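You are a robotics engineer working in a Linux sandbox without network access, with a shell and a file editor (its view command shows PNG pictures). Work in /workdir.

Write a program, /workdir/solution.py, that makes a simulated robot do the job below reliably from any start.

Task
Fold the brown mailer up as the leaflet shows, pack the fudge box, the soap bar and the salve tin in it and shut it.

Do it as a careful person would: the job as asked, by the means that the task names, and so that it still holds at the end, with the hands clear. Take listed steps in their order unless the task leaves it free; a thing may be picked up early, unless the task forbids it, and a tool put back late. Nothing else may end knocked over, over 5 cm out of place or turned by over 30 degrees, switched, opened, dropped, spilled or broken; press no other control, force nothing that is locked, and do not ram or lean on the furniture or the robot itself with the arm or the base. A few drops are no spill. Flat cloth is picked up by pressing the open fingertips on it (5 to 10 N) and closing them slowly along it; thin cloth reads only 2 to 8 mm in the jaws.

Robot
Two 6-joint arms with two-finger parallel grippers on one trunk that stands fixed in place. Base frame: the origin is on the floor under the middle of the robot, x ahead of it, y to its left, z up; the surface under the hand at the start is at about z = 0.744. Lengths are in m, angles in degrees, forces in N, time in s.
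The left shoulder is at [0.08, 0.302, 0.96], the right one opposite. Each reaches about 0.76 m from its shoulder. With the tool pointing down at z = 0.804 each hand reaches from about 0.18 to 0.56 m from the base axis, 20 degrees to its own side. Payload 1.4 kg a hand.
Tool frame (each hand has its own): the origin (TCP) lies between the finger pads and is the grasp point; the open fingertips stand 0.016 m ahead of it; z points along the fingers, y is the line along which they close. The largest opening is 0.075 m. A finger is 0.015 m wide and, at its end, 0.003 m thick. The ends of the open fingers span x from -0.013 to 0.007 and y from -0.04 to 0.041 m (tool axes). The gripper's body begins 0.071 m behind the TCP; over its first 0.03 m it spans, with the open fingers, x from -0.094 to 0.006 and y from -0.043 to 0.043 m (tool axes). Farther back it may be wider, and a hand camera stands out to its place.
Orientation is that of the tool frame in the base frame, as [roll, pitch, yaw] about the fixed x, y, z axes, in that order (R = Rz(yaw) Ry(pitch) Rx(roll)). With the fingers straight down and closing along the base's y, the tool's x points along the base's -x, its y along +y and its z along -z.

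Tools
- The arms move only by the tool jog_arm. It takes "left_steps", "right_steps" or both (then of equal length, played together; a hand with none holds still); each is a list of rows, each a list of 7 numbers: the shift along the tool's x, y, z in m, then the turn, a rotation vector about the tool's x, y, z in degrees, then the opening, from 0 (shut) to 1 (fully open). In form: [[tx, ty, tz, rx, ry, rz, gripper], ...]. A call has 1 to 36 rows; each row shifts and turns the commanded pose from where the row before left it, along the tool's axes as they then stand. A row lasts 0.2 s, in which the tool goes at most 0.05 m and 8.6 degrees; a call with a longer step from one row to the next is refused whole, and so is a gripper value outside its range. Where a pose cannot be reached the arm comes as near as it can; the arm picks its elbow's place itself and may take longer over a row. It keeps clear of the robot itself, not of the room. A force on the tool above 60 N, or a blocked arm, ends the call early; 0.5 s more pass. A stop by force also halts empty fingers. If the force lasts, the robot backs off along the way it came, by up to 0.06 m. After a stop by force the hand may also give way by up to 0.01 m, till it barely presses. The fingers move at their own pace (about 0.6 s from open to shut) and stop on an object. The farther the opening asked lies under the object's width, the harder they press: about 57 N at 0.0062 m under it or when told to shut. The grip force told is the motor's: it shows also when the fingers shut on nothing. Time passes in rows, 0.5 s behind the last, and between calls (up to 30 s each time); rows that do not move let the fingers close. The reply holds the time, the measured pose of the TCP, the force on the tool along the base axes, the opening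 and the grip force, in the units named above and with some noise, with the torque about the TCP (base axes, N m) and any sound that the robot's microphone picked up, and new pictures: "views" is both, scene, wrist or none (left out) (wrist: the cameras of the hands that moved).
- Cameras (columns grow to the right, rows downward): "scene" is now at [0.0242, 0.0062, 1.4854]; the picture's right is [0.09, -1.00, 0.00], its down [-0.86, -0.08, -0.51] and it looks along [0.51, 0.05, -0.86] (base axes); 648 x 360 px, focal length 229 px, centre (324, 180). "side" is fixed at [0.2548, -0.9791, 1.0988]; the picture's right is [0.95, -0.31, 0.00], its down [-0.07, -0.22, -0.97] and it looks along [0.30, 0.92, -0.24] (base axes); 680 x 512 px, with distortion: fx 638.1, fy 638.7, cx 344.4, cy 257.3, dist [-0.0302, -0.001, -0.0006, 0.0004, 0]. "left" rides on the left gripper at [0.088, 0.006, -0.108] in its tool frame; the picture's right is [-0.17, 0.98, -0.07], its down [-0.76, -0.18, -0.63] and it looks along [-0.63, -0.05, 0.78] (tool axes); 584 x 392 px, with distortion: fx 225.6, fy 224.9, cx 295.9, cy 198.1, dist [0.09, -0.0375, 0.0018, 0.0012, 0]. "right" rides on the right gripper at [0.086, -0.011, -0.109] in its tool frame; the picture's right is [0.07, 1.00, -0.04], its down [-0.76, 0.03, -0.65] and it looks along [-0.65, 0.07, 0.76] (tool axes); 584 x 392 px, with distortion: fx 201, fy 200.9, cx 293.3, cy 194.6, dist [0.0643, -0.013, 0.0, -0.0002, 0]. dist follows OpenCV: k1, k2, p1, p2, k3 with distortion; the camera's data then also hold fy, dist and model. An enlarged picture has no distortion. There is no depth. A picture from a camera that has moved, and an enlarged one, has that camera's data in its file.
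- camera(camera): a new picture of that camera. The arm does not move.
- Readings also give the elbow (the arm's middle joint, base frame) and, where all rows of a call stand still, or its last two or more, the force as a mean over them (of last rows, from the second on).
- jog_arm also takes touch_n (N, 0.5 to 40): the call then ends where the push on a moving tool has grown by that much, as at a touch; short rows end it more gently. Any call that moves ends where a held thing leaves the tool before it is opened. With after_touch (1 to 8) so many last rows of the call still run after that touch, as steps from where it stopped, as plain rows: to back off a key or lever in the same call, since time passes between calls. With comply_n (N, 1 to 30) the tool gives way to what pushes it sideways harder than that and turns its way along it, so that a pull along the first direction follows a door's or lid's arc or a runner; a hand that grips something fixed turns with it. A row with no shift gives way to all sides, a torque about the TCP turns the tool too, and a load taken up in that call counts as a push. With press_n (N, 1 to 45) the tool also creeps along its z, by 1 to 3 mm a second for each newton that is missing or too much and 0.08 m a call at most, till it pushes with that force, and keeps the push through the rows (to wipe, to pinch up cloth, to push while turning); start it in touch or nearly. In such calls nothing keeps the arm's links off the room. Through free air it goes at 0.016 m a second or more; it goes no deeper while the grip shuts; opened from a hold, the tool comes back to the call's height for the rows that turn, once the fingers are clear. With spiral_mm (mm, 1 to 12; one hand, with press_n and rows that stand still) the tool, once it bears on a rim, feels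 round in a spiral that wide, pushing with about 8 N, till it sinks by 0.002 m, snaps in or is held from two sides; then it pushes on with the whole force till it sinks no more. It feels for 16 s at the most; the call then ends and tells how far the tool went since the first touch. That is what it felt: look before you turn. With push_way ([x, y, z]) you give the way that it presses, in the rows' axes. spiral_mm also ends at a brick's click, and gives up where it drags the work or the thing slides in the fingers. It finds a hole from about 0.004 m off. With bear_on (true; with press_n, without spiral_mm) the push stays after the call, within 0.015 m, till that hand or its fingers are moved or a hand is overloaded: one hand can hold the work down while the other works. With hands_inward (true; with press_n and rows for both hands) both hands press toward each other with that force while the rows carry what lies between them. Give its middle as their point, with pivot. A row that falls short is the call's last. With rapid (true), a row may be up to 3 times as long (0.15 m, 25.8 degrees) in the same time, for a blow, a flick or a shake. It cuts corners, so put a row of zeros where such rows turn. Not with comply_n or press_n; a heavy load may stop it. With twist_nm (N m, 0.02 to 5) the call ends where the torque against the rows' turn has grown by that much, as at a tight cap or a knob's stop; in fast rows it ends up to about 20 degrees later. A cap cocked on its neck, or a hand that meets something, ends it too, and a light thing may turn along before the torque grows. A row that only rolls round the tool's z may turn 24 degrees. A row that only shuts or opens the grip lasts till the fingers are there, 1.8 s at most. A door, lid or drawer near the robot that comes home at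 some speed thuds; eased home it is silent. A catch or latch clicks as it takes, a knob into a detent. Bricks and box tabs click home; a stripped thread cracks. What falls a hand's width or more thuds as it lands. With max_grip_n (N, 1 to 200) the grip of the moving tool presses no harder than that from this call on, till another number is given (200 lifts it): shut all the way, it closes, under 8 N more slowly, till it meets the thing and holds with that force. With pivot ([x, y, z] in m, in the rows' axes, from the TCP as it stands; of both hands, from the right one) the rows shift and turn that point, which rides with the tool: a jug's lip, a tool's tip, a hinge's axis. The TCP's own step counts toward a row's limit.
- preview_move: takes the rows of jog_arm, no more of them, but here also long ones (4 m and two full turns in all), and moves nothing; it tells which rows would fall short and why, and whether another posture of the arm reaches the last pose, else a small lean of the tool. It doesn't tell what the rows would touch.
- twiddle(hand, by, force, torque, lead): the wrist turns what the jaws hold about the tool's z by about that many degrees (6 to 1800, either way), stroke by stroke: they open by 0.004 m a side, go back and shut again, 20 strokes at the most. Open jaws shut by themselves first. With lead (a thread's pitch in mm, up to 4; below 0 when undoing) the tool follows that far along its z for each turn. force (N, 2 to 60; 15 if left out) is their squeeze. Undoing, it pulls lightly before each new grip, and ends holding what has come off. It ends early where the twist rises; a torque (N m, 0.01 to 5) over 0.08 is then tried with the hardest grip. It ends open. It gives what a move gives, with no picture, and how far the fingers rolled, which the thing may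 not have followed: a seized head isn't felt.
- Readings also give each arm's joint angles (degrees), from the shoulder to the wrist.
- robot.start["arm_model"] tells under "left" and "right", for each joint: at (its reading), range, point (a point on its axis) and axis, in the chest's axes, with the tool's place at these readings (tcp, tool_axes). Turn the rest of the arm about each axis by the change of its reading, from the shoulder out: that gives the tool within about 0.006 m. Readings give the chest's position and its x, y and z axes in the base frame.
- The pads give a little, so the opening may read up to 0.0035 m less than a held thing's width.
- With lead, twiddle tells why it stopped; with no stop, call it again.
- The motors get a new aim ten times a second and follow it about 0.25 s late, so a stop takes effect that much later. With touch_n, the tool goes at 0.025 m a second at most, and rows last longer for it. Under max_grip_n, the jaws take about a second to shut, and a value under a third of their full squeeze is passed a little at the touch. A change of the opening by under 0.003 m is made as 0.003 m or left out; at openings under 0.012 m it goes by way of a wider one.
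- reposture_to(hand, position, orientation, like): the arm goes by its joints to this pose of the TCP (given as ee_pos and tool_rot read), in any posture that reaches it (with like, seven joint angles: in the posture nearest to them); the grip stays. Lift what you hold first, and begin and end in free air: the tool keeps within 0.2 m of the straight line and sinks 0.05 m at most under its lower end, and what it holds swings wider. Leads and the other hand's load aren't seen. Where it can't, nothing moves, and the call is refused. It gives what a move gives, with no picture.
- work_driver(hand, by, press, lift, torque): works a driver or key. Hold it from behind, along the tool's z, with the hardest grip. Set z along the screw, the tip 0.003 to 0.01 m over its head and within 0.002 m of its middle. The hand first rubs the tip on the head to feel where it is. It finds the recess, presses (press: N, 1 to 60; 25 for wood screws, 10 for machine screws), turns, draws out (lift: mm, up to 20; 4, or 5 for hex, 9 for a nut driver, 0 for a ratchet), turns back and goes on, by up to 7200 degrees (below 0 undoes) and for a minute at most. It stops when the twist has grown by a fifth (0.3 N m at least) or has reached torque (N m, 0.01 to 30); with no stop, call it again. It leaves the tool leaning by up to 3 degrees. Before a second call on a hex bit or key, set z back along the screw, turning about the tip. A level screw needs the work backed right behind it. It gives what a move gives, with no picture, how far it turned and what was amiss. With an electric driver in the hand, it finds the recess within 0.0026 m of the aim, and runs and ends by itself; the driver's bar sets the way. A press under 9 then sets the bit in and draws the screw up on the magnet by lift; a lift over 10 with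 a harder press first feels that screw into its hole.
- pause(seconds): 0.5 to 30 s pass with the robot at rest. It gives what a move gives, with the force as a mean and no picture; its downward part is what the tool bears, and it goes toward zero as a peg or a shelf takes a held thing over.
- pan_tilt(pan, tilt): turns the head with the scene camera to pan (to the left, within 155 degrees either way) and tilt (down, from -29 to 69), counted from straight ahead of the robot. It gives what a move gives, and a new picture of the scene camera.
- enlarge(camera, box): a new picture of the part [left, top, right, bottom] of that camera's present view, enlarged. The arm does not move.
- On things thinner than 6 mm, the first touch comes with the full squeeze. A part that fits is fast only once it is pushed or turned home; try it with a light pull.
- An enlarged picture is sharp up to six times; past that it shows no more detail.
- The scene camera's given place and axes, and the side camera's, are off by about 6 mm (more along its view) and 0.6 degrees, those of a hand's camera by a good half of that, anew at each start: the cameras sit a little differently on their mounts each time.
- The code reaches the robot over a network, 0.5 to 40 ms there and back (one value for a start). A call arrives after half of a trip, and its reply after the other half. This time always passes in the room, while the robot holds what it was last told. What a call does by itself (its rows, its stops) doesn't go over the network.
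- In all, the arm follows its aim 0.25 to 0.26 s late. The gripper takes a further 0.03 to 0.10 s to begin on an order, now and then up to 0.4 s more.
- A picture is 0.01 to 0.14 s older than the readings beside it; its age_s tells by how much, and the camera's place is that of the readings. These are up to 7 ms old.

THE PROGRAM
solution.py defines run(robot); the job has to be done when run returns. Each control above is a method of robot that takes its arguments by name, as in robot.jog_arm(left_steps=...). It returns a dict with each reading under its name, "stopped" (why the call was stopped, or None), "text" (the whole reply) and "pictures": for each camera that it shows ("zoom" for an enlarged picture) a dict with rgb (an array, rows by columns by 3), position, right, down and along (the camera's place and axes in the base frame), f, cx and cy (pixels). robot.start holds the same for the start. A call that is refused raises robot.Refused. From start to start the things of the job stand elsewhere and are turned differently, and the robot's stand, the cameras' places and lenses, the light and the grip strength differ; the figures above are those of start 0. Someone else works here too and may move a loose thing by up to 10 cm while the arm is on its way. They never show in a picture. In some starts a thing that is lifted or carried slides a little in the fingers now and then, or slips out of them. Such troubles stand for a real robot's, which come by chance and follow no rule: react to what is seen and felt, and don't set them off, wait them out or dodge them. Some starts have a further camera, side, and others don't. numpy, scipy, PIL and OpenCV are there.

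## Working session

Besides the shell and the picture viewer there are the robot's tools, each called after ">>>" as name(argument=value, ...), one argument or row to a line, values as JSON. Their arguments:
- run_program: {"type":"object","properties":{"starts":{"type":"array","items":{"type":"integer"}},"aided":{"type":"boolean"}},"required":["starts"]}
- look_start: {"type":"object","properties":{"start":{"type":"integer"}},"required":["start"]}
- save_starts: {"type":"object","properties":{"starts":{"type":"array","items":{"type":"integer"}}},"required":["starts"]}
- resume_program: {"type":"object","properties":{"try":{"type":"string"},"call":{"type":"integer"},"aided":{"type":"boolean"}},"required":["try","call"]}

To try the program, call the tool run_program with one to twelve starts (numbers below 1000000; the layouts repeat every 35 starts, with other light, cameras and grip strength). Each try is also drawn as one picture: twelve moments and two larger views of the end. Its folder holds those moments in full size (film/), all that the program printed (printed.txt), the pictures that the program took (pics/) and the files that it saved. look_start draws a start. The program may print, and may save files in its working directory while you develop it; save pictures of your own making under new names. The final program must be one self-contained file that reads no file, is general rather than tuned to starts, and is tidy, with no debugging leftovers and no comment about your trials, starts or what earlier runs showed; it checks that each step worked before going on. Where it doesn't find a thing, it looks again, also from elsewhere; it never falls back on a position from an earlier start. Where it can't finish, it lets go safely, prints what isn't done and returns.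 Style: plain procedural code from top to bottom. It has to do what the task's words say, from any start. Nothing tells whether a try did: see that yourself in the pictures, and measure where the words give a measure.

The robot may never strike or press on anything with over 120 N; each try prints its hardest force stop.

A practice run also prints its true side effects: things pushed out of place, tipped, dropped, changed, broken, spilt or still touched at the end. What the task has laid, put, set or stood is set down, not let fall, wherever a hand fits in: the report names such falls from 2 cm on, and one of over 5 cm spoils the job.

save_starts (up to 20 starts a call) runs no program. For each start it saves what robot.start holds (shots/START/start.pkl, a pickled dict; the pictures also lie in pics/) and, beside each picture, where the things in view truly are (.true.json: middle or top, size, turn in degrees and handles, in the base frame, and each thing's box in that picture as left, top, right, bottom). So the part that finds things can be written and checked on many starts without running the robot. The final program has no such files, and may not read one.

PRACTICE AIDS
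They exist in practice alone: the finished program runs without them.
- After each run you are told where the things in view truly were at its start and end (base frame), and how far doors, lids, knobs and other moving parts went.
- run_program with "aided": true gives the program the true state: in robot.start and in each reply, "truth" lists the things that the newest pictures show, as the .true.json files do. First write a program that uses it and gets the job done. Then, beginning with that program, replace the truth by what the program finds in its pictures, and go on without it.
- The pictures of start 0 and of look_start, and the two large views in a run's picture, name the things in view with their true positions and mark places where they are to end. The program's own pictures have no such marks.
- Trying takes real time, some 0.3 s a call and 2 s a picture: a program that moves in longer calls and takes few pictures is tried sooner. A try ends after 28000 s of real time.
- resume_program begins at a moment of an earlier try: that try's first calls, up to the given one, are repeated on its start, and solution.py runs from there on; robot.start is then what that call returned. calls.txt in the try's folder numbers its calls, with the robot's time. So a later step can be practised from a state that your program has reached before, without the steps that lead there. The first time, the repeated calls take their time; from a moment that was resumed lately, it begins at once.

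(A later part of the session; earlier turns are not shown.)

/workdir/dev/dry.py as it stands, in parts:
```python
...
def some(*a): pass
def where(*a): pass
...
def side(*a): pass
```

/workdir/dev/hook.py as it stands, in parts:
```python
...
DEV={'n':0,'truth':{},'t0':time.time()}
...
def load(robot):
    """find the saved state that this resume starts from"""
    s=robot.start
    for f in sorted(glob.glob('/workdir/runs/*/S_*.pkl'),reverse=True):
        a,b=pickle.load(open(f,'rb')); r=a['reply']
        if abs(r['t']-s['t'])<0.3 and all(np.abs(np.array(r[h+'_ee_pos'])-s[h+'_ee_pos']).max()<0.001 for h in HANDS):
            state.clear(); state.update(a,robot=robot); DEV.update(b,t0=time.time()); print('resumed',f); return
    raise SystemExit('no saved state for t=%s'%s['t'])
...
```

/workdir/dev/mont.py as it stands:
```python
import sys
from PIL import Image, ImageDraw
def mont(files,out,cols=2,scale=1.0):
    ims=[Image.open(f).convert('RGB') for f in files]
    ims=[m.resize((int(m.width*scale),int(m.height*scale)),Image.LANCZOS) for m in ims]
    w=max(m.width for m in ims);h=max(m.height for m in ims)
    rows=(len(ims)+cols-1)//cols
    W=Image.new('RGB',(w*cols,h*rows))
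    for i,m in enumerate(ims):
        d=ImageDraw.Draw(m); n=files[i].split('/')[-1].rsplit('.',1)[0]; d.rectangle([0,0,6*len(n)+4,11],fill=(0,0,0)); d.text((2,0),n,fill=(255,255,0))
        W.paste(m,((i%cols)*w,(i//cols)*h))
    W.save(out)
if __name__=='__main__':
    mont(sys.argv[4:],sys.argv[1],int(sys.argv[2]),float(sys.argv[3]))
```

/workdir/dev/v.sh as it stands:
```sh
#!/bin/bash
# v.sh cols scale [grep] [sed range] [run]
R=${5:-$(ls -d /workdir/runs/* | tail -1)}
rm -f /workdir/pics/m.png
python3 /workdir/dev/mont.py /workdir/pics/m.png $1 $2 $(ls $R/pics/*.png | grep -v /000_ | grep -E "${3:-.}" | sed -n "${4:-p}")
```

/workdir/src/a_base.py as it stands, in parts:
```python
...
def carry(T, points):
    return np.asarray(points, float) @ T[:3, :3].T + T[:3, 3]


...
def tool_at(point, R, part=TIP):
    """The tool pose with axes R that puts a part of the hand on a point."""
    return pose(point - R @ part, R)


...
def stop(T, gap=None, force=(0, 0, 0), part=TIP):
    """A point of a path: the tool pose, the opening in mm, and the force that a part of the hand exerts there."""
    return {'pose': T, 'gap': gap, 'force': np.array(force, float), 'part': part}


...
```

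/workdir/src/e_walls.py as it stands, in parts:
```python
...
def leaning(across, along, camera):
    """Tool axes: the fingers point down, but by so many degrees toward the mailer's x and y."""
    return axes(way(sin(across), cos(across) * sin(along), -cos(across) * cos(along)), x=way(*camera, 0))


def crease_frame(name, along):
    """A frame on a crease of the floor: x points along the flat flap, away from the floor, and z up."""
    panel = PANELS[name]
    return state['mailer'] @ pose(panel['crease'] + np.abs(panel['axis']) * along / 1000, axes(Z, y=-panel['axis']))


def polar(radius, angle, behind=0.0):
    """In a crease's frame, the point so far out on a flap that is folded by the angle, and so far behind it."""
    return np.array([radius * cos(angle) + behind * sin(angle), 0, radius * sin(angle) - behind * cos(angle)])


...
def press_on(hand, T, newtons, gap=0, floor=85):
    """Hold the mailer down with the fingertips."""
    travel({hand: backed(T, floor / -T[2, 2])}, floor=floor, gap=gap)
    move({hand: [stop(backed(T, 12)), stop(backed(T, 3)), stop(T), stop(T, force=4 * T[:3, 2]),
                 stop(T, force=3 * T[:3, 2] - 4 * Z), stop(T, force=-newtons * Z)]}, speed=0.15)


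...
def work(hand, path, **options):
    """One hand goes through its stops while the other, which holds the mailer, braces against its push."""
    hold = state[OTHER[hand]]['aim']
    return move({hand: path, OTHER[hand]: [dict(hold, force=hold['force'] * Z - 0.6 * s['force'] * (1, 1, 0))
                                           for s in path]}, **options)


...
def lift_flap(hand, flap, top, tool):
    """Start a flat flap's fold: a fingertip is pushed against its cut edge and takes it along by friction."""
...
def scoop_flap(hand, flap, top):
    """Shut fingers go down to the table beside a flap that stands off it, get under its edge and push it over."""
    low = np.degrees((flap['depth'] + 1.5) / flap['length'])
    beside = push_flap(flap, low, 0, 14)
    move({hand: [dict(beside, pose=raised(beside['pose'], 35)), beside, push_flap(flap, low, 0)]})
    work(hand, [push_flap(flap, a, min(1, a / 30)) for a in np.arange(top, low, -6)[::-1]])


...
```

>>> resume_program(
  try="061_start8",
  call=179,
  aided=true,
)

```text
start 8: the program ran to its end; ended at 290 s after 21 calls; force stops 0; side effects: farm box is still touched; farm box left inner is still touched; picture: runs/062_start8/film.png
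truly, at the start (base frame, m): brown mailer middle [0.368, 0.042, 0.74], turned 1.0 degrees; fudge box middle [0.269, 0.498, 0.75], turned 164.0 degrees; brown mailer inside top [0.368, 0.046, 0.742], turned 1.0 degrees; soap bar middle [0.511, 0.309, 0.749], turned 45.0 degrees; salve tin middle [0.492, -0.259, 0.748], turned 139.0 degrees; brown mailer left front ear middle [0.248, -0.05, 0.74], turned to -0.0 degrees (shut 90.0, open 0.0); brown mailer left outer wall middle [0.237, 0.04, 0.74], turned to -0.0 degrees (shut 90.0, open 0.0); brown mailer front wall middle [0.369, -0.049, 0.74], turned to 0.0 degrees (shut 90.0, open 0.0); brown mailer left wall top middle [0.201, 0.039, 0.74], turned to -0.0 degrees (shut 90.0, open 0.0); brown mailer left inner wall middle [0.166, 0.038, 0.74], turned to -0.0 degrees (shut 90.0, open 0.0); brown mailer left back ear middle [0.245, 0.13, 0.74], turned to 0.0 degrees (shut 90.0, open 0.0); brown mailer lid middle [0.364, 0.223, 0.74], turned to -0.0 degrees (shut 90.0, open 0.0); brown mailer back wall middle [0.366, 0.134, 0.74], turned to -0.0 degrees (shut 90.0, open 0.0); brown mailer left lid wing middle [0.253, 0.222, 0.74], turned to 0.0 degrees (shut 90.0, open 0.0); brown mailer tuck flap middle [0.363, 0.31, 0.74], turned to -0.0 degrees (shut 90.0, open 0.0); brown mailer right front ear middle [0.491, -0.046, 0.74], turned to -0.0 degrees (shut 90.0, open 0.0)
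truly, at the end (base frame, m): brown mailer middle [0.398, -0.012, 0.74], turned -90.0 degrees; fudge box middle [0.269, 0.498, 0.75], turned 164.0 degrees; brown mailer inside top [0.402, -0.012, 0.742], turned -90.0 degrees; soap bar middle [0.525, 0.309, 0.749], turned 51.0 degrees; brown mailer left inner wall middle [0.398, 0.072, 0.78], turned to 113.5 degrees (shut 90.0, open 0.0); brown mailer left outer wall middle [0.398, 0.087, 0.773], turned to 89.3 degrees (shut 90.0, open 0.0); brown mailer left front ear middle [0.362, 0.084, 0.774], turned to 89.4 degrees (shut 90.0, open 0.0); brown mailer left wall top middle [0.398, 0.085, 0.808], turned to 47.4 degrees (shut 90.0, open 0.0); brown mailer left back ear middle [0.435, 0.084, 0.775], turned to 89.4 degrees (shut 90.0, open 0.0); brown mailer front wall middle [0.336, -0.012, 0.772], turned to 84.1 degrees (shut 90.0, open 0.0); brown mailer back wall middle [0.461, -0.012, 0.773], turned to 82.9 degrees (shut 90.0, open 0.0); brown mailer right outer wall middle [0.398, -0.143, 0.74], turned to 0.0 degrees (shut 90.0, open 0.0); brown mailer right front ear middle [0.318, -0.126, 0.77], turned to -43.0 degrees (shut 90.0, open 0.0); brown mailer left lid wing middle [0.473, 0.1, 0.862], turned to 0.1 degrees (shut 90.0, open 0.0); brown mailer right back ear middle [0.476, -0.128, 0.769], turned to -36.6 degrees (shut 90.0, open 0.0); brown mailer lid middle [0.473, -0.012, 0.862], turned to -0.9 degrees (shut 90.0, open 0.0)
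truly, parts that move: brown mailer left front ear turns from 90 (shut) to 0 (open) degrees: -0 at the start, -0 to 90 on the way, 89.4 at the end; brown mailer left outer wall turns from 90 (shut) to 0 (open) degrees: -0 at the start, -0 to 90.5 on the way, 89.3 at the end; brown mailer front wall turns from 90 (shut) to 0 (open) degrees: 0 at the start, 0 to 84.1 on the way, 84.1 at the end; brown mailer left wall top turns from 90 (shut) to 0 (open) degrees: -0 at the start, -0 to 57.4 on the way, 47.4 at the end; brown mailer left inner wall turns from 90 (shut) to 0 (open) degrees: -0 at the start, -0 to 130.7 on the way, 113.5 at the end; brown mailer left back ear turns from 90 (shut) to 0 (open) degrees: 0 at the start, 0 to 90 on the way, 89.4 at the end; brown mailer lid turns from 90 (shut) to 0 (open) degrees: -0 at the start, -0.9 to -0 on the way, -0.9 at the end; brown mailer back wall turns from 90 (shut) to 0 (open) degrees: -0 at the start, -0 to 83 on the way, 82.9 at the end
resumed /workdir/runs/061_start8/S_roll.pkl
180 NOTE ['the left forearm leant on something, up to 5 N'] None
180  left at [-79.4  -0.1  28.2] err [6.7 5.9 5.7] F [ 1.4  0.3 -2.2] gap 23.7 q [ 38.  30. 121.   5. 107.  35.]
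     lfe=90 low=90 fw=84 lwt=30 liw=130 lbe=90 bw=83 lw=0 rwt=-0
11.1
184  left at [-93.1  -1.3  26.6] err [-3.2  4.7  4.1] F [ 2.5  1.1 -3.8] gap 9.9 q [ 39.  30. 120.   6. 109.  35.]
     lfe=90 low=90 fw=84 lwt=54 liw=124 lbe=90 bw=83 lw=0 rwt=-0
19.5
188  left at [-92.9  -1.5  26.7] err [-3.   4.5  4.2] F [ 2.1  0.4 -2.1] gap 8.5 q [ 39.  30. 121.   6. 109.  35.]
     lfe=90 low=90 fw=84 lwt=57 liw=122 lbe=90 bw=83 lw=0 rwt=-0
35.6
192  left at [-92.9  -1.5  26.7] err [-3.   4.5  4.2] F [ 2.2  0.5 -2.4] gap 8.5 q [ 39.  30. 121.   6. 109.  35.]
     lfe=90 low=90 fw=84 lwt=57 liw=122 lbe=90 bw=83 lw=0 rwt=-0
44.9
196  left at [-88.1  -1.4  25. ] err [1.8 4.6 2.5] F [ 0.5 -0.  -1.3] gap 30.6 q [ 39.  30. 121.   5. 108.  35.]
     lfe=89 low=89 fw=84 lwt=47 liw=114 lbe=89 bw=83 lw=0 rwt=-0
0.5
```

```bash
cd /workdir && dev/v.sh 3 0.7 'zoom|right'
```

```text
(no output)
```

View /workdir/pics/m.png

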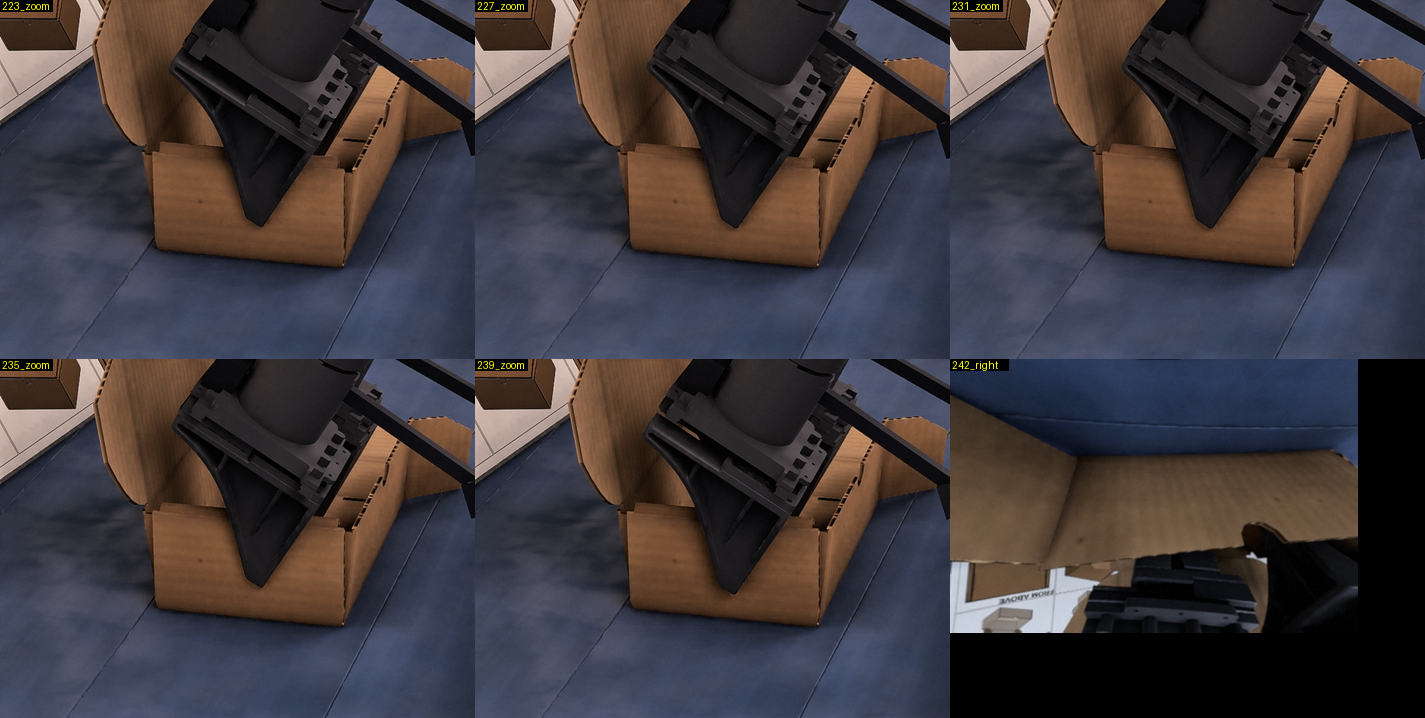

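```bash
cd /workdir && cat > src/f_sides.py <<'E'


def hold_floor(hand, newtons):
    s = ACROSS[hand]
    press_on(hand, tool_at(on(s * 28, -1, 3), leaning(-s * 10, 28, (0, -1))), newtons)


def raise_side(hand):
    s, name = ACROSS[hand], hand + ' outer wall'
    lift_flap(hand, {'frame': crease_frame(hand + ' wall top', -3), 'length': 69.7, 'moment': 0.17}, 45,
              lambda a: leaning(-s * np.clip(a, 6, 25), np.interp(a, (3, 45), (4, 20)), (0, -1)))
    some(hand)
    flap = {'name': name, 'frame': crease_frame(name, -3), 'length': 134.7, 'moment': 0.15, 'depth': 19,
            'tool': lambda a: leaning(-s * np.interp(a, (50, 100), (27, 20)), 28, (0, -1))}
    scoop_flap(hand, flap, 100)
    some(hand)


def roll_stop(hand, top, inner, gap, lean, reach=44, load=1.0):
    """The stop at which a fingertip on the inner wall holds the two creases of a side wall's top at these angles.

    The finger that is nearer the box's middle pushes far out on the inner wall, the other one close to the creases.
    """
    frame, angle = crease_frame(hand + ' outer wall', -3), 90 + top + inner
    R = leaning(-ACROSS[hand] * lean, 28, (0, -1))
    point = polar(65, 90) + polar(6.9, 90 + top) + polar(reach, angle, 1.5)
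    part = pad(R, np.sign(30 - reach) * frame[:3, 0], gap + np.interp(angle + lean, (160, 200), (5, 0)))
    newtons = load * 150 / (reach + 6.9 * cos(inner))
    pull = np.interp(angle, (150, 180, 215, 230, 255), (0, 0.3, 0.8, 0.5, 0))
    return dict(stop(tool_at(carry(frame, mm(*point)), R, part), gap, frame[:3, :3] @ polar(pull * newtons, angle, -newtons), part),
                folds={hand + ' outer wall': 90, hand + ' wall top': top, hand + ' inner wall': inner})


def roll_side(hand):
    work(hand, [roll_stop(hand, 10 + 14 * u, 24 + 18 * u, 26 * u, 20) for u in np.linspace(0, 1, 5)]
         + [roll_stop(hand, 24 + 68 * u, 38, 26, 20 - 15 * u, 14) for u in np.linspace(0, 1, 8)], wait=1.6)
    look(hand)
    work(hand, [roll_stop(hand, 70, 30, 26, 0, 14, 0.4), roll_stop(hand, 50, 22, 26, 0, 44, 0.1), roll_stop(hand, 50, 22, 62, 0, 44, 0.1)]
         + [roll_stop(hand, top, inner, 62, 0, load=top / 90) for top, inner in ((55, 25), (62, 28), (70, 31), (77, 34))])
    look(hand)
    work(hand, [roll_stop(hand, 85, fold - 85, 10 + 46 * sin(fold), 0, load=(180 - fold) / 60) for fold in range(120, 181, 10)], max_grip_n=30)
    look(hand)
    work(hand, [roll_stop(hand, 90, 90, 0, 0, load=0)], wait=1)
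    look(hand)
E
cat >> dev/hook.py <<'E'
def look(h): where(h); side((ACROSS[h]*90,0,50),0.11); some(h,'t wall','k wall')
E
echo "def look(*a): pass" >> dev/dry.py
cat > solution.py <<'E'
exec(open('/workdir/dev/hook.py').read())
def run(robot):
    load(robot); h='left'; s=ACROSS[h]; DEV['trace']=0
    roll_side(h)
    work(h,[dict(roll_stop(h,90,90,0,0,load=0),gap=40)],max_grip_n=200,wait=0.6); look(h)
E
```

```text
(no output)
```

>>> resume_program(
  try="061_start8",
  call=166,
  aided=true,
)

```text
start 8: the program ran to its end; ended at 286 s after 20 calls; force stops 0; side effects: farm box is still touched; farm box left front ear is still touched; farm box left back ear is still touched; farm box left inner is still touched; picture: runs/063_start8/film.png
truly, at the start (base frame, m): brown mailer middle [0.368, 0.042, 0.74], turned 1.0 degrees; fudge box middle [0.269, 0.498, 0.75], turned 164.0 degrees; brown mailer inside top [0.368, 0.046, 0.742], turned 1.0 degrees; soap bar middle [0.511, 0.309, 0.749], turned 45.0 degrees; salve tin middle [0.492, -0.259, 0.748], turned 139.0 degrees; brown mailer left front ear middle [0.248, -0.05, 0.74], turned to -0.0 degrees (shut 90.0, open 0.0); brown mailer left outer wall middle [0.237, 0.04, 0.74], turned to -0.0 degrees (shut 90.0, open 0.0); brown mailer front wall middle [0.369, -0.049, 0.74], turned to 0.0 degrees (shut 90.0, open 0.0); brown mailer left wall top middle [0.201, 0.039, 0.74], turned to -0.0 degrees (shut 90.0, open 0.0); brown mailer left inner wall middle [0.166, 0.038, 0.74], turned to -0.0 degrees (shut 90.0, open 0.0); brown mailer left back ear middle [0.245, 0.13, 0.74], turned to 0.0 degrees (shut 90.0, open 0.0); brown mailer lid middle [0.364, 0.223, 0.74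], turned to -0.0 degrees (shut 90.0, open 0.0); brown mailer back wall middle [0.366, 0.134, 0.74], turned to -0.0 degrees (shut 90.0, open 0.0); brown mailer left lid wing middle [0.253, 0.222, 0.74], turned to 0.0 degrees (shut 90.0, open 0.0); brown mailer tuck flap middle [0.363, 0.31, 0.74], turned to -0.0 degrees (shut 90.0, open 0.0); brown mailer right front ear middle [0.491, -0.046, 0.74], turned to -0.0 degrees (shut 90.0, open 0.0)
truly, at the end (base frame, m): brown mailer middle [0.398, -0.012, 0.74], turned -90.0 degrees; fudge box middle [0.269, 0.498, 0.75], turned 164.0 degrees; brown mailer inside top [0.402, -0.012, 0.742], turned -90.0 degrees; soap bar middle [0.525, 0.309, 0.749], turned 51.0 degrees; brown mailer left front ear middle [0.362, 0.086, 0.774], turned to 84.3 degrees (shut 90.0, open 0.0); brown mailer left back ear middle [0.432, 0.086, 0.773], turned to 83.3 degrees (shut 90.0, open 0.0); brown mailer left inner wall middle [0.398, 0.127, 0.766], turned to 95.0 degrees (shut 90.0, open 0.0); brown mailer front wall middle [0.336, -0.012, 0.772], turned to 84.0 degrees (shut 90.0, open 0.0); brown mailer left outer wall middle [0.398, 0.119, 0.743], turned to 4.7 degrees (shut 90.0, open 0.0); brown mailer back wall middle [0.458, -0.012, 0.773], turned to 87.8 degrees (shut 90.0, open 0.0); brown mailer left wall top middle [0.398, 0.153, 0.749], turned to 52.9 degrees (shut 90.0, open 0.0); brown mailer right outer wall middle [0.398, -0.143, 0.74], turned to 0.0 degrees (shut 90.0, open 0.0); brown mailer right front ear middle [0.318, -0.126, 0.77], turned to -43.0 degrees (shut 90.0, open 0.0); brown mailer left lid wing middle [0.463, 0.1, 0.863], turned to 0.1 degrees (shut 90.0, open 0.0); brown mailer right back ear middle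 [0.474, -0.128, 0.771], turned to -36.6 degrees (shut 90.0, open 0.0); brown mailer lid middle [0.463, -0.011, 0.863], turned to -0.8 degrees (shut 90.0, open 0.0)
truly, parts that move: brown mailer left front ear turns from 90 (shut) to 0 (open) degrees: -0 at the start, -0 to 91.5 on the way, 84.3 at the end; brown mailer left outer wall turns from 90 (shut) to 0 (open) degrees: -0 at the start, -0 to 88.8 on the way, 4.7 at the end; brown mailer front wall turns from 90 (shut) to 0 (open) degrees: 0 at the start, 0 to 84.1 on the way, 84 at the end; brown mailer left wall top turns from 90 (shut) to 0 (open) degrees: -0 at the start, -0 to 70 on the way, 52.9 at the end; brown mailer left inner wall turns from 90 (shut) to 0 (open) degrees: -0 at the start, -0 to 103.9 on the way, 95 at the end; brown mailer left back ear turns from 90 (shut) to 0 (open) degrees: 0 at the start, 0 to 89.3 on the way, 83.3 at the end; brown mailer lid turns from 90 (shut) to 0 (open) degrees: -0 at the start, -0.8 to -0 on the way, -0.8 at the end; brown mailer back wall turns from 90 (shut) to 0 (open) degrees: -0 at the start, -0 to 87.9 on the way, 87.8 at the end
resumed /workdir/runs/061_start8/S_up.pkl
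167  left at [-81.3 -10.1  45.9] err [ -1.6  -7.1 -12.5] F [-1.3 -1.8 -2.4] gap 25.8 q [ 39.  28. 116.  13. 102.  38.]
     lfe=89 low=89 fw=84 lwt=68 liw=93 lbe=89 bw=83 lw=0 rwt=-0
171  left at [-54.4  -7.1  61.4] err [-4.5 -4.1  7.7] F [  0.4   3.3 -11.5] gap 62.1 q [ 39.  26. 114.  19. 107.  35.]
     lfe=84 low=36 fw=84 lwt=52 liw=70 lbe=77 bw=84 lw=0 rwt=-0
175 NOTE ['the left forearm leant on something, up to 7 N'] None
175  left at [-92.7  -5.4  20.8] err [-6.7 -2.4 -2.3] F [-0.3 -0.2 -1.7] gap 18.4 q [ 37.  31. 119.  10. 107.  34.]
     lfe=88 low=9 fw=84 lwt=68 liw=104 lbe=88 bw=88 lw=0 rwt=-0
179  left at [-91.9  -5.   22.5] err [-2. -2.  0.] F [ 3.2  1.2 -1.3] gap 2.3 q [ 38.  31. 118.  10. 106.  34.]
     lfe=92 low=15 fw=84 lwt=61 liw=99 lbe=89 bw=88 lw=0 rwt=-0
183  left at [-81.7  -0.5  25. ] err [8.2 2.5 2.5] F [-1.2 -1.8 -0.4] gap 40.3 q [ 38.  31. 118.   8. 105.  35.]
     lfe=84 low=5 fw=84 lwt=53 liw=95 lbe=83 bw=88 lw=0 rwt=-0
```

```bash
cd /workdir && dev/v.sh 3 0.7 'zoom|right'
```

```text
(no output)
```

View /workdir/pics/m.png

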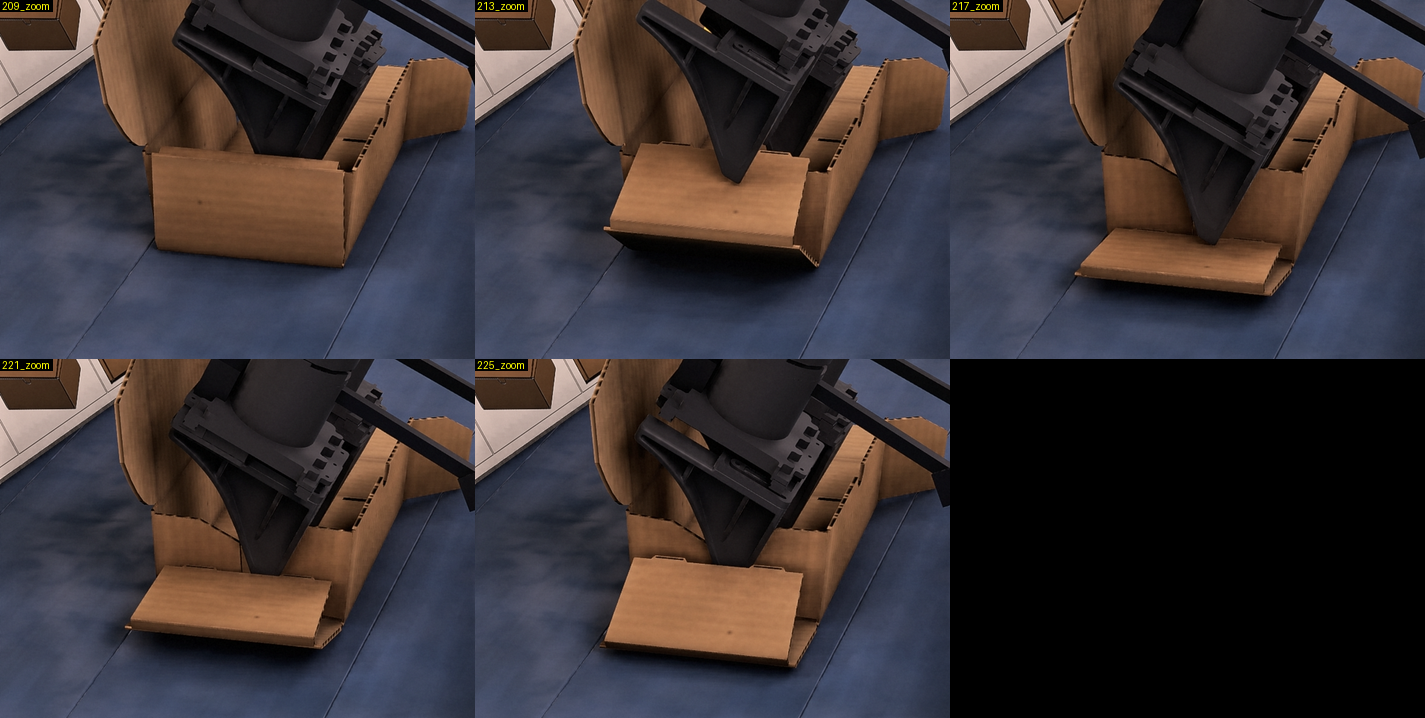

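```bash
cd /workdir && python3 - <<'E'
p='src/f_sides.py'; s=open(p).read()
s=s[:s.index("def roll_stop")]+'''def roll_stop(hand, fold, gap, reach, pull, load=1.0):
    """The stop at which a fingertip, so far out on the inner wall, holds the double crease at an angle."""
    frame, top = crease_frame(hand + ' outer wall', -3), np.interp(fold, (30, 135), (10, 85))
    R = leaning(-ACROSS[hand] * np.interp(fold, (30, 90), (20, 0)), 28, (0, -1))
    point = polar(65, 90) + polar(6.9, 90 + top) + polar(reach, 90 + fold, 1.5)
    part = pad(R, -frame[:3, 0], gap + np.interp(fold, (70, 110), (5, 0)))
    force = polar(pull, 90 + fold, -1) * load * 140 / (reach + 6.9 * cos(fold - top))
    return dict(stop(tool_at(carry(frame, mm(*point)), R, part), gap, frame[:3, :3] @ force, part),
                folds={hand + ' outer wall': 90, hand + ' wall top': top, hand + ' inner wall': fold - top})
'''
open(p,'w').write(s)
E
cat > solution.py <<'E'
exec(open('/workdir/dev/hook.py').read())
def run(robot):
    load(robot); h='left'; s=ACROSS[h]; DEV['trace']=0; r=20
    work(h,[roll_stop(h,32,0,q,-0.6,0.7) for q in (38,32,26,r,r)]); look(h)
    def at(f): return roll_stop(h,f,np.interp(f,(50,85,110,125),(0,42,40,27)),r,np.interp(f,(32,50,120,140),(0,0.3,0.5,0.6)))
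    work(h,[at(f) for f in range(40,81,8)]); look(h)
    work(h,[at(f) for f in range(88,121,8)]); look(h)
    for a,b in ((128,145),(152,165),(168,181)):
        work(h,[roll_stop(h,f,9.5+r*sin(f),r,0.6,(180-f)/55) for f in range(a,b,4)],wait=0.6); look(h)
    work(h,[roll_stop(h,180,0,r,0,0)],wait=0.6); look(h)
    work(h,[dict(roll_stop(h,180,0,r,0,0),gap=40)],wait=0.6); look(h)
E
```

```text
(no output)
```

>>> resume_program(
  try="061_start8",
  call=166,
  aided=true,
)

```text
start 8: the program ran to its end; ended at 288 s after 32 calls; force stops 0; side effects: farm box is still touched; farm box left roll is still touched; farm box left inner is still touched; picture: runs/064_start8/film.png
truly, at the start (base frame, m): brown mailer middle [0.368, 0.042, 0.74], turned 1.0 degrees; fudge box middle [0.269, 0.498, 0.75], turned 164.0 degrees; brown mailer inside top [0.368, 0.046, 0.742], turned 1.0 degrees; soap bar middle [0.511, 0.309, 0.749], turned 45.0 degrees; salve tin middle [0.492, -0.259, 0.748], turned 139.0 degrees; brown mailer left front ear middle [0.248, -0.05, 0.74], turned to -0.0 degrees (shut 90.0, open 0.0); brown mailer left outer wall middle [0.237, 0.04, 0.74], turned to -0.0 degrees (shut 90.0, open 0.0); brown mailer front wall middle [0.369, -0.049, 0.74], turned to 0.0 degrees (shut 90.0, open 0.0); brown mailer left wall top middle [0.201, 0.039, 0.74], turned to -0.0 degrees (shut 90.0, open 0.0); brown mailer left inner wall middle [0.166, 0.038, 0.74], turned to -0.0 degrees (shut 90.0, open 0.0); brown mailer left back ear middle [0.245, 0.13, 0.74], turned to 0.0 degrees (shut 90.0, open 0.0); brown mailer lid middle [0.364, 0.223, 0.74], turned to -0.0 degrees (shut 90.0, open 0.0); brown mailer back wall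 middle [0.366, 0.134, 0.74], turned to -0.0 degrees (shut 90.0, open 0.0); brown mailer left lid wing middle [0.253, 0.222, 0.74], turned to 0.0 degrees (shut 90.0, open 0.0); brown mailer tuck flap middle [0.363, 0.31, 0.74], turned to -0.0 degrees (shut 90.0, open 0.0); brown mailer right front ear middle [0.491, -0.046, 0.74], turned to -0.0 degrees (shut 90.0, open 0.0)
truly, at the end (base frame, m): brown mailer middle [0.398, -0.012, 0.74], turned -90.0 degrees; fudge box middle [0.269, 0.498, 0.75], turned 164.0 degrees; brown mailer inside top [0.402, -0.012, 0.742], turned -90.0 degrees; soap bar middle [0.525, 0.309, 0.749], turned 51.0 degrees; salve tin middle [0.486, -0.271, 0.748], turned 142.0 degrees; brown mailer left inner wall middle [0.398, 0.052, 0.798], turned to 17.6 degrees (shut 90.0, open 0.0); brown mailer left wall top middle [0.398, 0.087, 0.806], turned to 89.6 degrees (shut 90.0, open 0.0); brown mailer left outer wall middle [0.398, 0.088, 0.773], turned to 87.0 degrees (shut 90.0, open 0.0); brown mailer front wall middle [0.336, -0.012, 0.772], turned to 84.3 degrees (shut 90.0, open 0.0); brown mailer left front ear middle [0.362, 0.084, 0.774], turned to 89.0 degrees (shut 90.0, open 0.0); brown mailer left back ear middle [0.434, 0.084, 0.774], turned to 89.1 degrees (shut 90.0, open 0.0); brown mailer back wall middle [0.46, -0.012, 0.773], turned to 85.0 degrees (shut 90.0, open 0.0); brown mailer left lid wing middle [0.469, 0.099, 0.863], turned to 0.1 degrees (shut 90.0, open 0.0); brown mailer right outer wall middle [0.398, -0.143, 0.74], turned to 0.0 degrees (shut 90.0, open 0.0); brown mailer right front ear middle [0.318, -0.126, 0.77], turned to -43.0 degrees (shut 90.0, open 0.0); brown mailer lid middle [0.469, -0.012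, 0.862], turned to -0.9 degrees (shut 90.0, open 0.0)
truly, parts that move: brown mailer left front ear turns from 90 (shut) to 0 (open) degrees: -0 at the start, -0 to 91.4 on the way, 89 at the end; brown mailer left outer wall turns from 90 (shut) to 0 (open) degrees: -0 at the start, -0 to 90.5 on the way, 87 at the end; brown mailer front wall turns from 90 (shut) to 0 (open) degrees: 0 at the start, 0 to 84.3 on the way, 84.3 at the end; brown mailer left wall top turns from 90 (shut) to 0 (open) degrees: -0 at the start, -0 to 89.6 on the way, 89.6 at the end; brown mailer left inner wall turns from 90 (shut) to 0 (open) degrees: -0 at the start, -0 to 34.1 on the way, 17.6 at the end; brown mailer left back ear turns from 90 (shut) to 0 (open) degrees: 0 at the start, 0 to 99.9 on the way, 89.1 at the end; brown mailer lid turns from 90 (shut) to 0 (open) degrees: -0 at the start, -0.9 to -0 on the way, -0.9 at the end; brown mailer back wall turns from 90 (shut) to 0 (open) degrees: -0 at the start, -0 to 85 on the way, 85 at the end
resumed /workdir/runs/061_start8/S_up.pkl
167  left at [-75.6  -4.8  94.9] err [12.  -1.8  3.9] F [ 0.3 -0.3 -4.7] gap 0.0 q [ 29.  16. 126.   4.  83.  35.]
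     lfe=90 low=90 fw=84 lwt=16 liw=34 lbe=90 bw=82 lw=0 rwt=-0
171  left at [-54.6  -4.8  79.7] err [19.3 -1.8  3.4] F [ 1.7  2.7 -4.7] gap 35.7 q [ 37.  22. 118.  14.  99.  35.]
     lfe=90 low=90 fw=84 lwt=48 liw=34 lbe=90 bw=82 lw=0 rwt=-0
175  left at [-73.2  -2.2  69.2] err [0.4 0.8 9.5] F [  2.4   3.3 -12. ] gap 32.2 q [ 38.  25. 115.  18. 107.  34.]
     lfe=87 low=78 fw=84 lwt=80 liw=24 lbe=87 bw=82 lw=0 rwt=-0
179  left at [-81.8   1.3  68.9] err [-3.3  4.3 17.1] F [  0.4   4.1 -15.2] gap 22.5 q [ 38.  25. 115.  17. 108.  33.]
     lfe=88 low=79 fw=84 lwt=81 liw=23 lbe=88 bw=83 lw=0 rwt=-0
183  left at [-86.4   3.3  69.4] err [-1.9  6.3 21.1] F [  1.4   4.9 -15.1] gap 16.8 q [ 38.  25. 116.  17. 108.  34.]
     lfe=88 low=80 fw=84 lwt=83 liw=21 lbe=88 bw=83 lw=0 rwt=-0
187  left at [-84.5   3.6  70.4] err [ 4.7  6.6 23.3] F [  0.7   5.  -13.4] gap 9.9 q [ 38.  24. 116.  15. 107.  33.]
     lfe=89 low=86 fw=84 lwt=85 liw=15 lbe=100 bw=84 lw=0 rwt=-0
191  left at [-87.3   2.9  69.3] err [ 2.6  5.9 22.2] F [  3.1   4.5 -12.7] gap 0.0 q [ 38.  25. 116.  15. 107.  34.]
     lfe=91 low=90 fw=84 lwt=88 liw=19 lbe=92 bw=85 lw=0 rwt=-0
195  left at [-73.3   8.9  70.8] err [16.7 11.9 23.7] F [ 0.8  3.6 -9.6] gap 39.8 q [ 38.  25. 116.  13. 105.  35.]
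     lfe=89 low=87 fw=84 lwt=90 liw=18 lbe=89 bw=85 lw=0 rwt=-0
```

```bash
cd /workdir && dev/v.sh 4 0.55 'zoom|right'
```

```text
(no output)
```

View /workdir/pics/m.png

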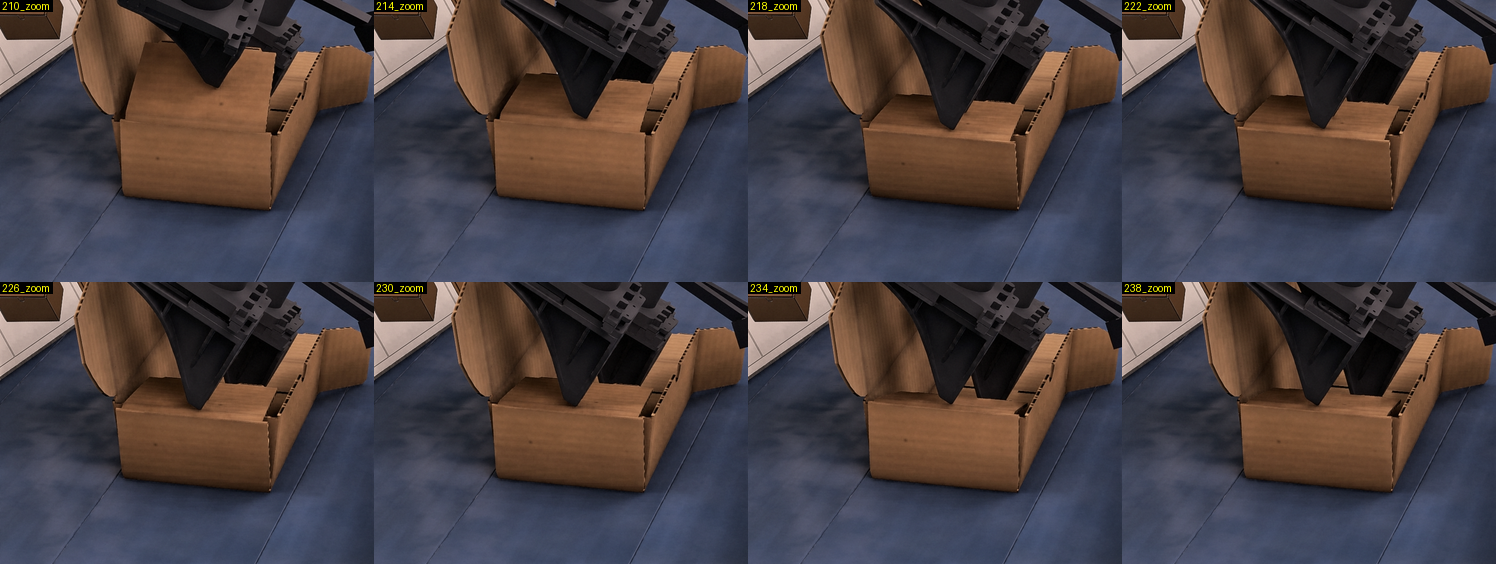

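```bash
cd /workdir && cat > solution.py <<'E'
exec(open('/workdir/dev/hook.py').read())
def run(robot):
    load(robot); h='left'; s=ACROSS[h]; DEV['trace']=0; r=38
    def at(f): return roll_stop(h,f,np.interp(f,(35,80,105,125),(0,64,62,44)),r,0.55)
    work(h,[at(f) for f in range(32,81,8)]); look(h)
    work(h,[at(f) for f in range(88,121,8)]); look(h)
    for a,b in ((128,145),(152,165),(168,181)):
        work(h,[roll_stop(h,f,9.5+r*sin(f),r,0.6,(180-f)/55) for f in range(a,b,4)],wait=0.6); look(h)
    work(h,[roll_stop(h,180,0,r,0,0)],wait=0.6); look(h)
    work(h,[dict(roll_stop(h,180,0,r,0,0),gap=40)],wait=0.6); look(h)
E
```

```text
(no output)
```

>>> resume_program(
  try="061_start8",
  call=166,
  aided=true,
)

```text
start 8: the program ran to its end; ended at 287 s after 28 calls; force stops 0; side effects: farm box is still touched; farm box left inner is still touched; picture: runs/065_start8/film.png
truly, at the start (base frame, m): brown mailer middle [0.368, 0.042, 0.74], turned 1.0 degrees; fudge box middle [0.269, 0.498, 0.75], turned 164.0 degrees; brown mailer inside top [0.368, 0.046, 0.742], turned 1.0 degrees; soap bar middle [0.511, 0.309, 0.749], turned 45.0 degrees; salve tin middle [0.492, -0.259, 0.748], turned 139.0 degrees; brown mailer left front ear middle [0.248, -0.05, 0.74], turned to -0.0 degrees (shut 90.0, open 0.0); brown mailer left outer wall middle [0.237, 0.04, 0.74], turned to -0.0 degrees (shut 90.0, open 0.0); brown mailer front wall middle [0.369, -0.049, 0.74], turned to 0.0 degrees (shut 90.0, open 0.0); brown mailer left wall top middle [0.201, 0.039, 0.74], turned to -0.0 degrees (shut 90.0, open 0.0); brown mailer left inner wall middle [0.166, 0.038, 0.74], turned to -0.0 degrees (shut 90.0, open 0.0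); brown mailer left back ear middle [0.245, 0.13, 0.74], turned to 0.0 degrees (shut 90.0, open 0.0); brown mailer lid middle [0.364, 0.223, 0.74], turned to -0.0 degrees (shut 90.0, open 0.0); brown mailer back wall middle [0.366, 0.134, 0.74], turned to -0.0 degrees (shut 90.0, open 0.0); brown mailer left lid wing middle [0.253, 0.222, 0.74], turned to 0.0 degrees (shut 90.0, open 0.0); brown mailer tuck flap middle [0.363, 0.31, 0.74], turned to -0.0 degrees (shut 90.0, open 0.0); brown mailer right front ear middle [0.491, -0.046, 0.74], turned to -0.0 degrees (shut 90.0, open 0.0)
truly, at the end (base frame, m): brown mailer middle [0.398, -0.012, 0.74], turned -90.0 degrees; fudge box middle [0.269, 0.498, 0.75], turned 164.0 degrees; brown mailer inside top [0.402, -0.012, 0.742], turned -90.0 degrees; soap bar middle [0.525, 0.309, 0.749], turned 51.0 degrees; salve tin middle [0.486, -0.271, 0.748], turned 142.0 degrees; brown mailer left inner wall middle [0.398, 0.067, 0.784], turned to 109.6 degrees (shut 90.0, open 0.0); brown mailer left outer wall middle [0.398, 0.088, 0.773], turned to 88.1 degrees (shut 90.0, open 0.0); brown mailer left front ear middle [0.362, 0.084, 0.774], turned to 89.2 degrees (shut 90.0, open 0.0); brown mailer left wall top middle [0.398, 0.087, 0.808], turned to 38.5 degrees (shut 90.0, open 0.0); brown mailer left back ear middle [0.434, 0.084, 0.774], turned to 89.2 degrees (shut 90.0, open 0.0); brown mailer front wall middle [0.336, -0.012, 0.772], turned to 84.2 degrees (shut 90.0, open 0.0); brown mailer back wall middle [0.461, -0.012, 0.773], turned to 83.4 degrees (shut 90.0, open 0.0); brown mailer right outer wall middle [0.398, -0.143, 0.74], turned to 0.0 degrees (shut 90.0, open 0.0); brown mailer right front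 ear middle [0.318, -0.126, 0.77], turned to -43.0 degrees (shut 90.0, open 0.0); brown mailer left lid wing middle [0.472, 0.1, 0.863], turned to 0.1 degrees (shut 90.0, open 0.0); brown mailer right back ear middle [0.476, -0.128, 0.77], turned to -36.6 degrees (shut 90.0, open 0.0)
truly, parts that move: brown mailer left front ear turns from 90 (shut) to 0 (open) degrees: -0 at the start, -0 to 90 on the way, 89.2 at the end; brown mailer left outer wall turns from 90 (shut) to 0 (open) degrees: -0 at the start, -0 to 90.5 on the way, 88.1 at the end; brown mailer front wall turns from 90 (shut) to 0 (open) degrees: 0 at the start, 0 to 84.2 on the way, 84.2 at the end; brown mailer left wall top turns from 90 (shut) to 0 (open) degrees: -0 at the start, -0 to 56 on the way, 38.5 at the end; brown mailer left inner wall turns from 90 (shut) to 0 (open) degrees: -0 at the start, -0 to 130.4 on the way, 109.6 at the end; brown mailer left back ear turns from 90 (shut) to 0 (open) degrees: 0 at the start, 0 to 90 on the way, 89.2 at the end; brown mailer lid turns from 90 (shut) to 0 (open) degrees: -0 at the start, -0.8 to -0 on the way, -0.8 at the end; brown mailer back wall turns from 90 (shut) to 0 (open) degrees: -0 at the start, -0 to 83.4 on the way, 83.4 at the end
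resumed /workdir/runs/061_start8/S_up.pkl
167  left at [-38.   -1.9  85. ] err [18.2  1.1  5.6] F [-0.  -1.7 -1.5] gap 63.9 q [ 37.  22. 116.  15. 100.  35.]
     lfe=89 low=85 fw=84 lwt=24 liw=64 lbe=89 bw=82 lw=0 rwt=-0
171  left at [-57.5  -6.1  46. ] err [ 0.5 -3.1 -4.7] F [-0.3 -1.5 -2.3] gap 49.0 q [ 39.  28. 115.  15. 107.  36.]
     lfe=89 low=86 fw=84 lwt=20 liw=110 lbe=89 bw=83 lw=0 rwt=-0
175  left at [-71.   -4.7  34.5] err [-3.2 -1.7 -2.8] F [-0.4 -0.1 -2.4] gap 32.2 q [ 39.  30. 116.  13. 107.  35.]
     lfe=90 low=90 fw=84 lwt=19 liw=130 lbe=90 bw=83 lw=0 rwt=-0
179  left at [-80.2  -4.5  33.5] err [-0.7 -1.5  2.5] F [-0.2  0.9 -4.1] gap 20.5 q [ 38.  30. 117.  11. 107.  35.]
     lfe=90 low=90 fw=84 lwt=32 liw=129 lbe=90 bw=83 lw=0 rwt=-0
183  left at [-88.   -4.5  33.6] err [ 0.6 -1.5  4.5] F [ 0.6  1.8 -3.8] gap 11.3 q [ 38.  29. 118.  11. 106.  35.]
     lfe=90 low=90 fw=84 lwt=51 liw=124 lbe=90 bw=83 lw=0 rwt=-0
187  left at [-93.3  -5.6  33.2] err [-3.3 -2.6  4.1] F [ 4.9  4.5 -3.2] gap 8.3 q [ 38.  29. 118.  12. 107.  35.]
     lfe=90 low=90 fw=84 lwt=56 liw=123 lbe=90 bw=83 lw=0 rwt=-0
191  left at [-85.7  -1.3  32.2] err [4.2 1.7 3.1] F [-0.2  0.1 -1.7] gap 40.3 q [ 38.  30. 118.  10. 106.  35.]
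     lfe=89 low=88 fw=84 lwt=38 liw=110 lbe=89 bw=83 lw=0 rwt=-0
```

```bash
cd /workdir && cat > solution.py <<'E'
exec(open('/workdir/dev/hook.py').read())
def run(robot):
    load(robot); h='left'; s=ACROSS[h]; DEV['trace']=0; r=42
    R=leaning(0,28,(0,-1))
    def top(n,z=68): 
        part=pad(R,way(s,0,0),38); return stop(tool_at(on(s*89,-3,z),R,part),38,way(-s*2.5,0,-n),part)
    work(h,[roll_stop(h,f,np.interp(f,(32,64),(0,38)),r,0) for f in range(32,73,8)]+[top(3,74),top(9,70),top(16)],wait=1.6); look(h)
    work(h,[top(3,72),roll_stop(h,82,38,r,-0.5,0.3),roll_stop(h,82,50,r,-0.5,0.3),roll_stop(h,82,63,r,-0.5,0.3)]); look(h)
    work(h,[roll_stop(h,f,np.interp(f,(105,125),(63,46)),r,0.5,np.interp(f,(80,120),(0.3,1))) for f in range(88,121,8)]); look(h)
    for a,b in ((128,145),(152,165),(168,181)):
        work(h,[roll_stop(h,f,9.5+r*sin(f),r,0.6,(180-f)/55) for f in range(a,b,4)],wait=0.6); look(h)
    work(h,[roll_stop(h,180,0,r,0,0)],wait=0.6); look(h)
    work(h,[dict(roll_stop(h,180,0,r,0,0),gap=40)],wait=0.6); look(h)
E
```

```text
(no output)
```

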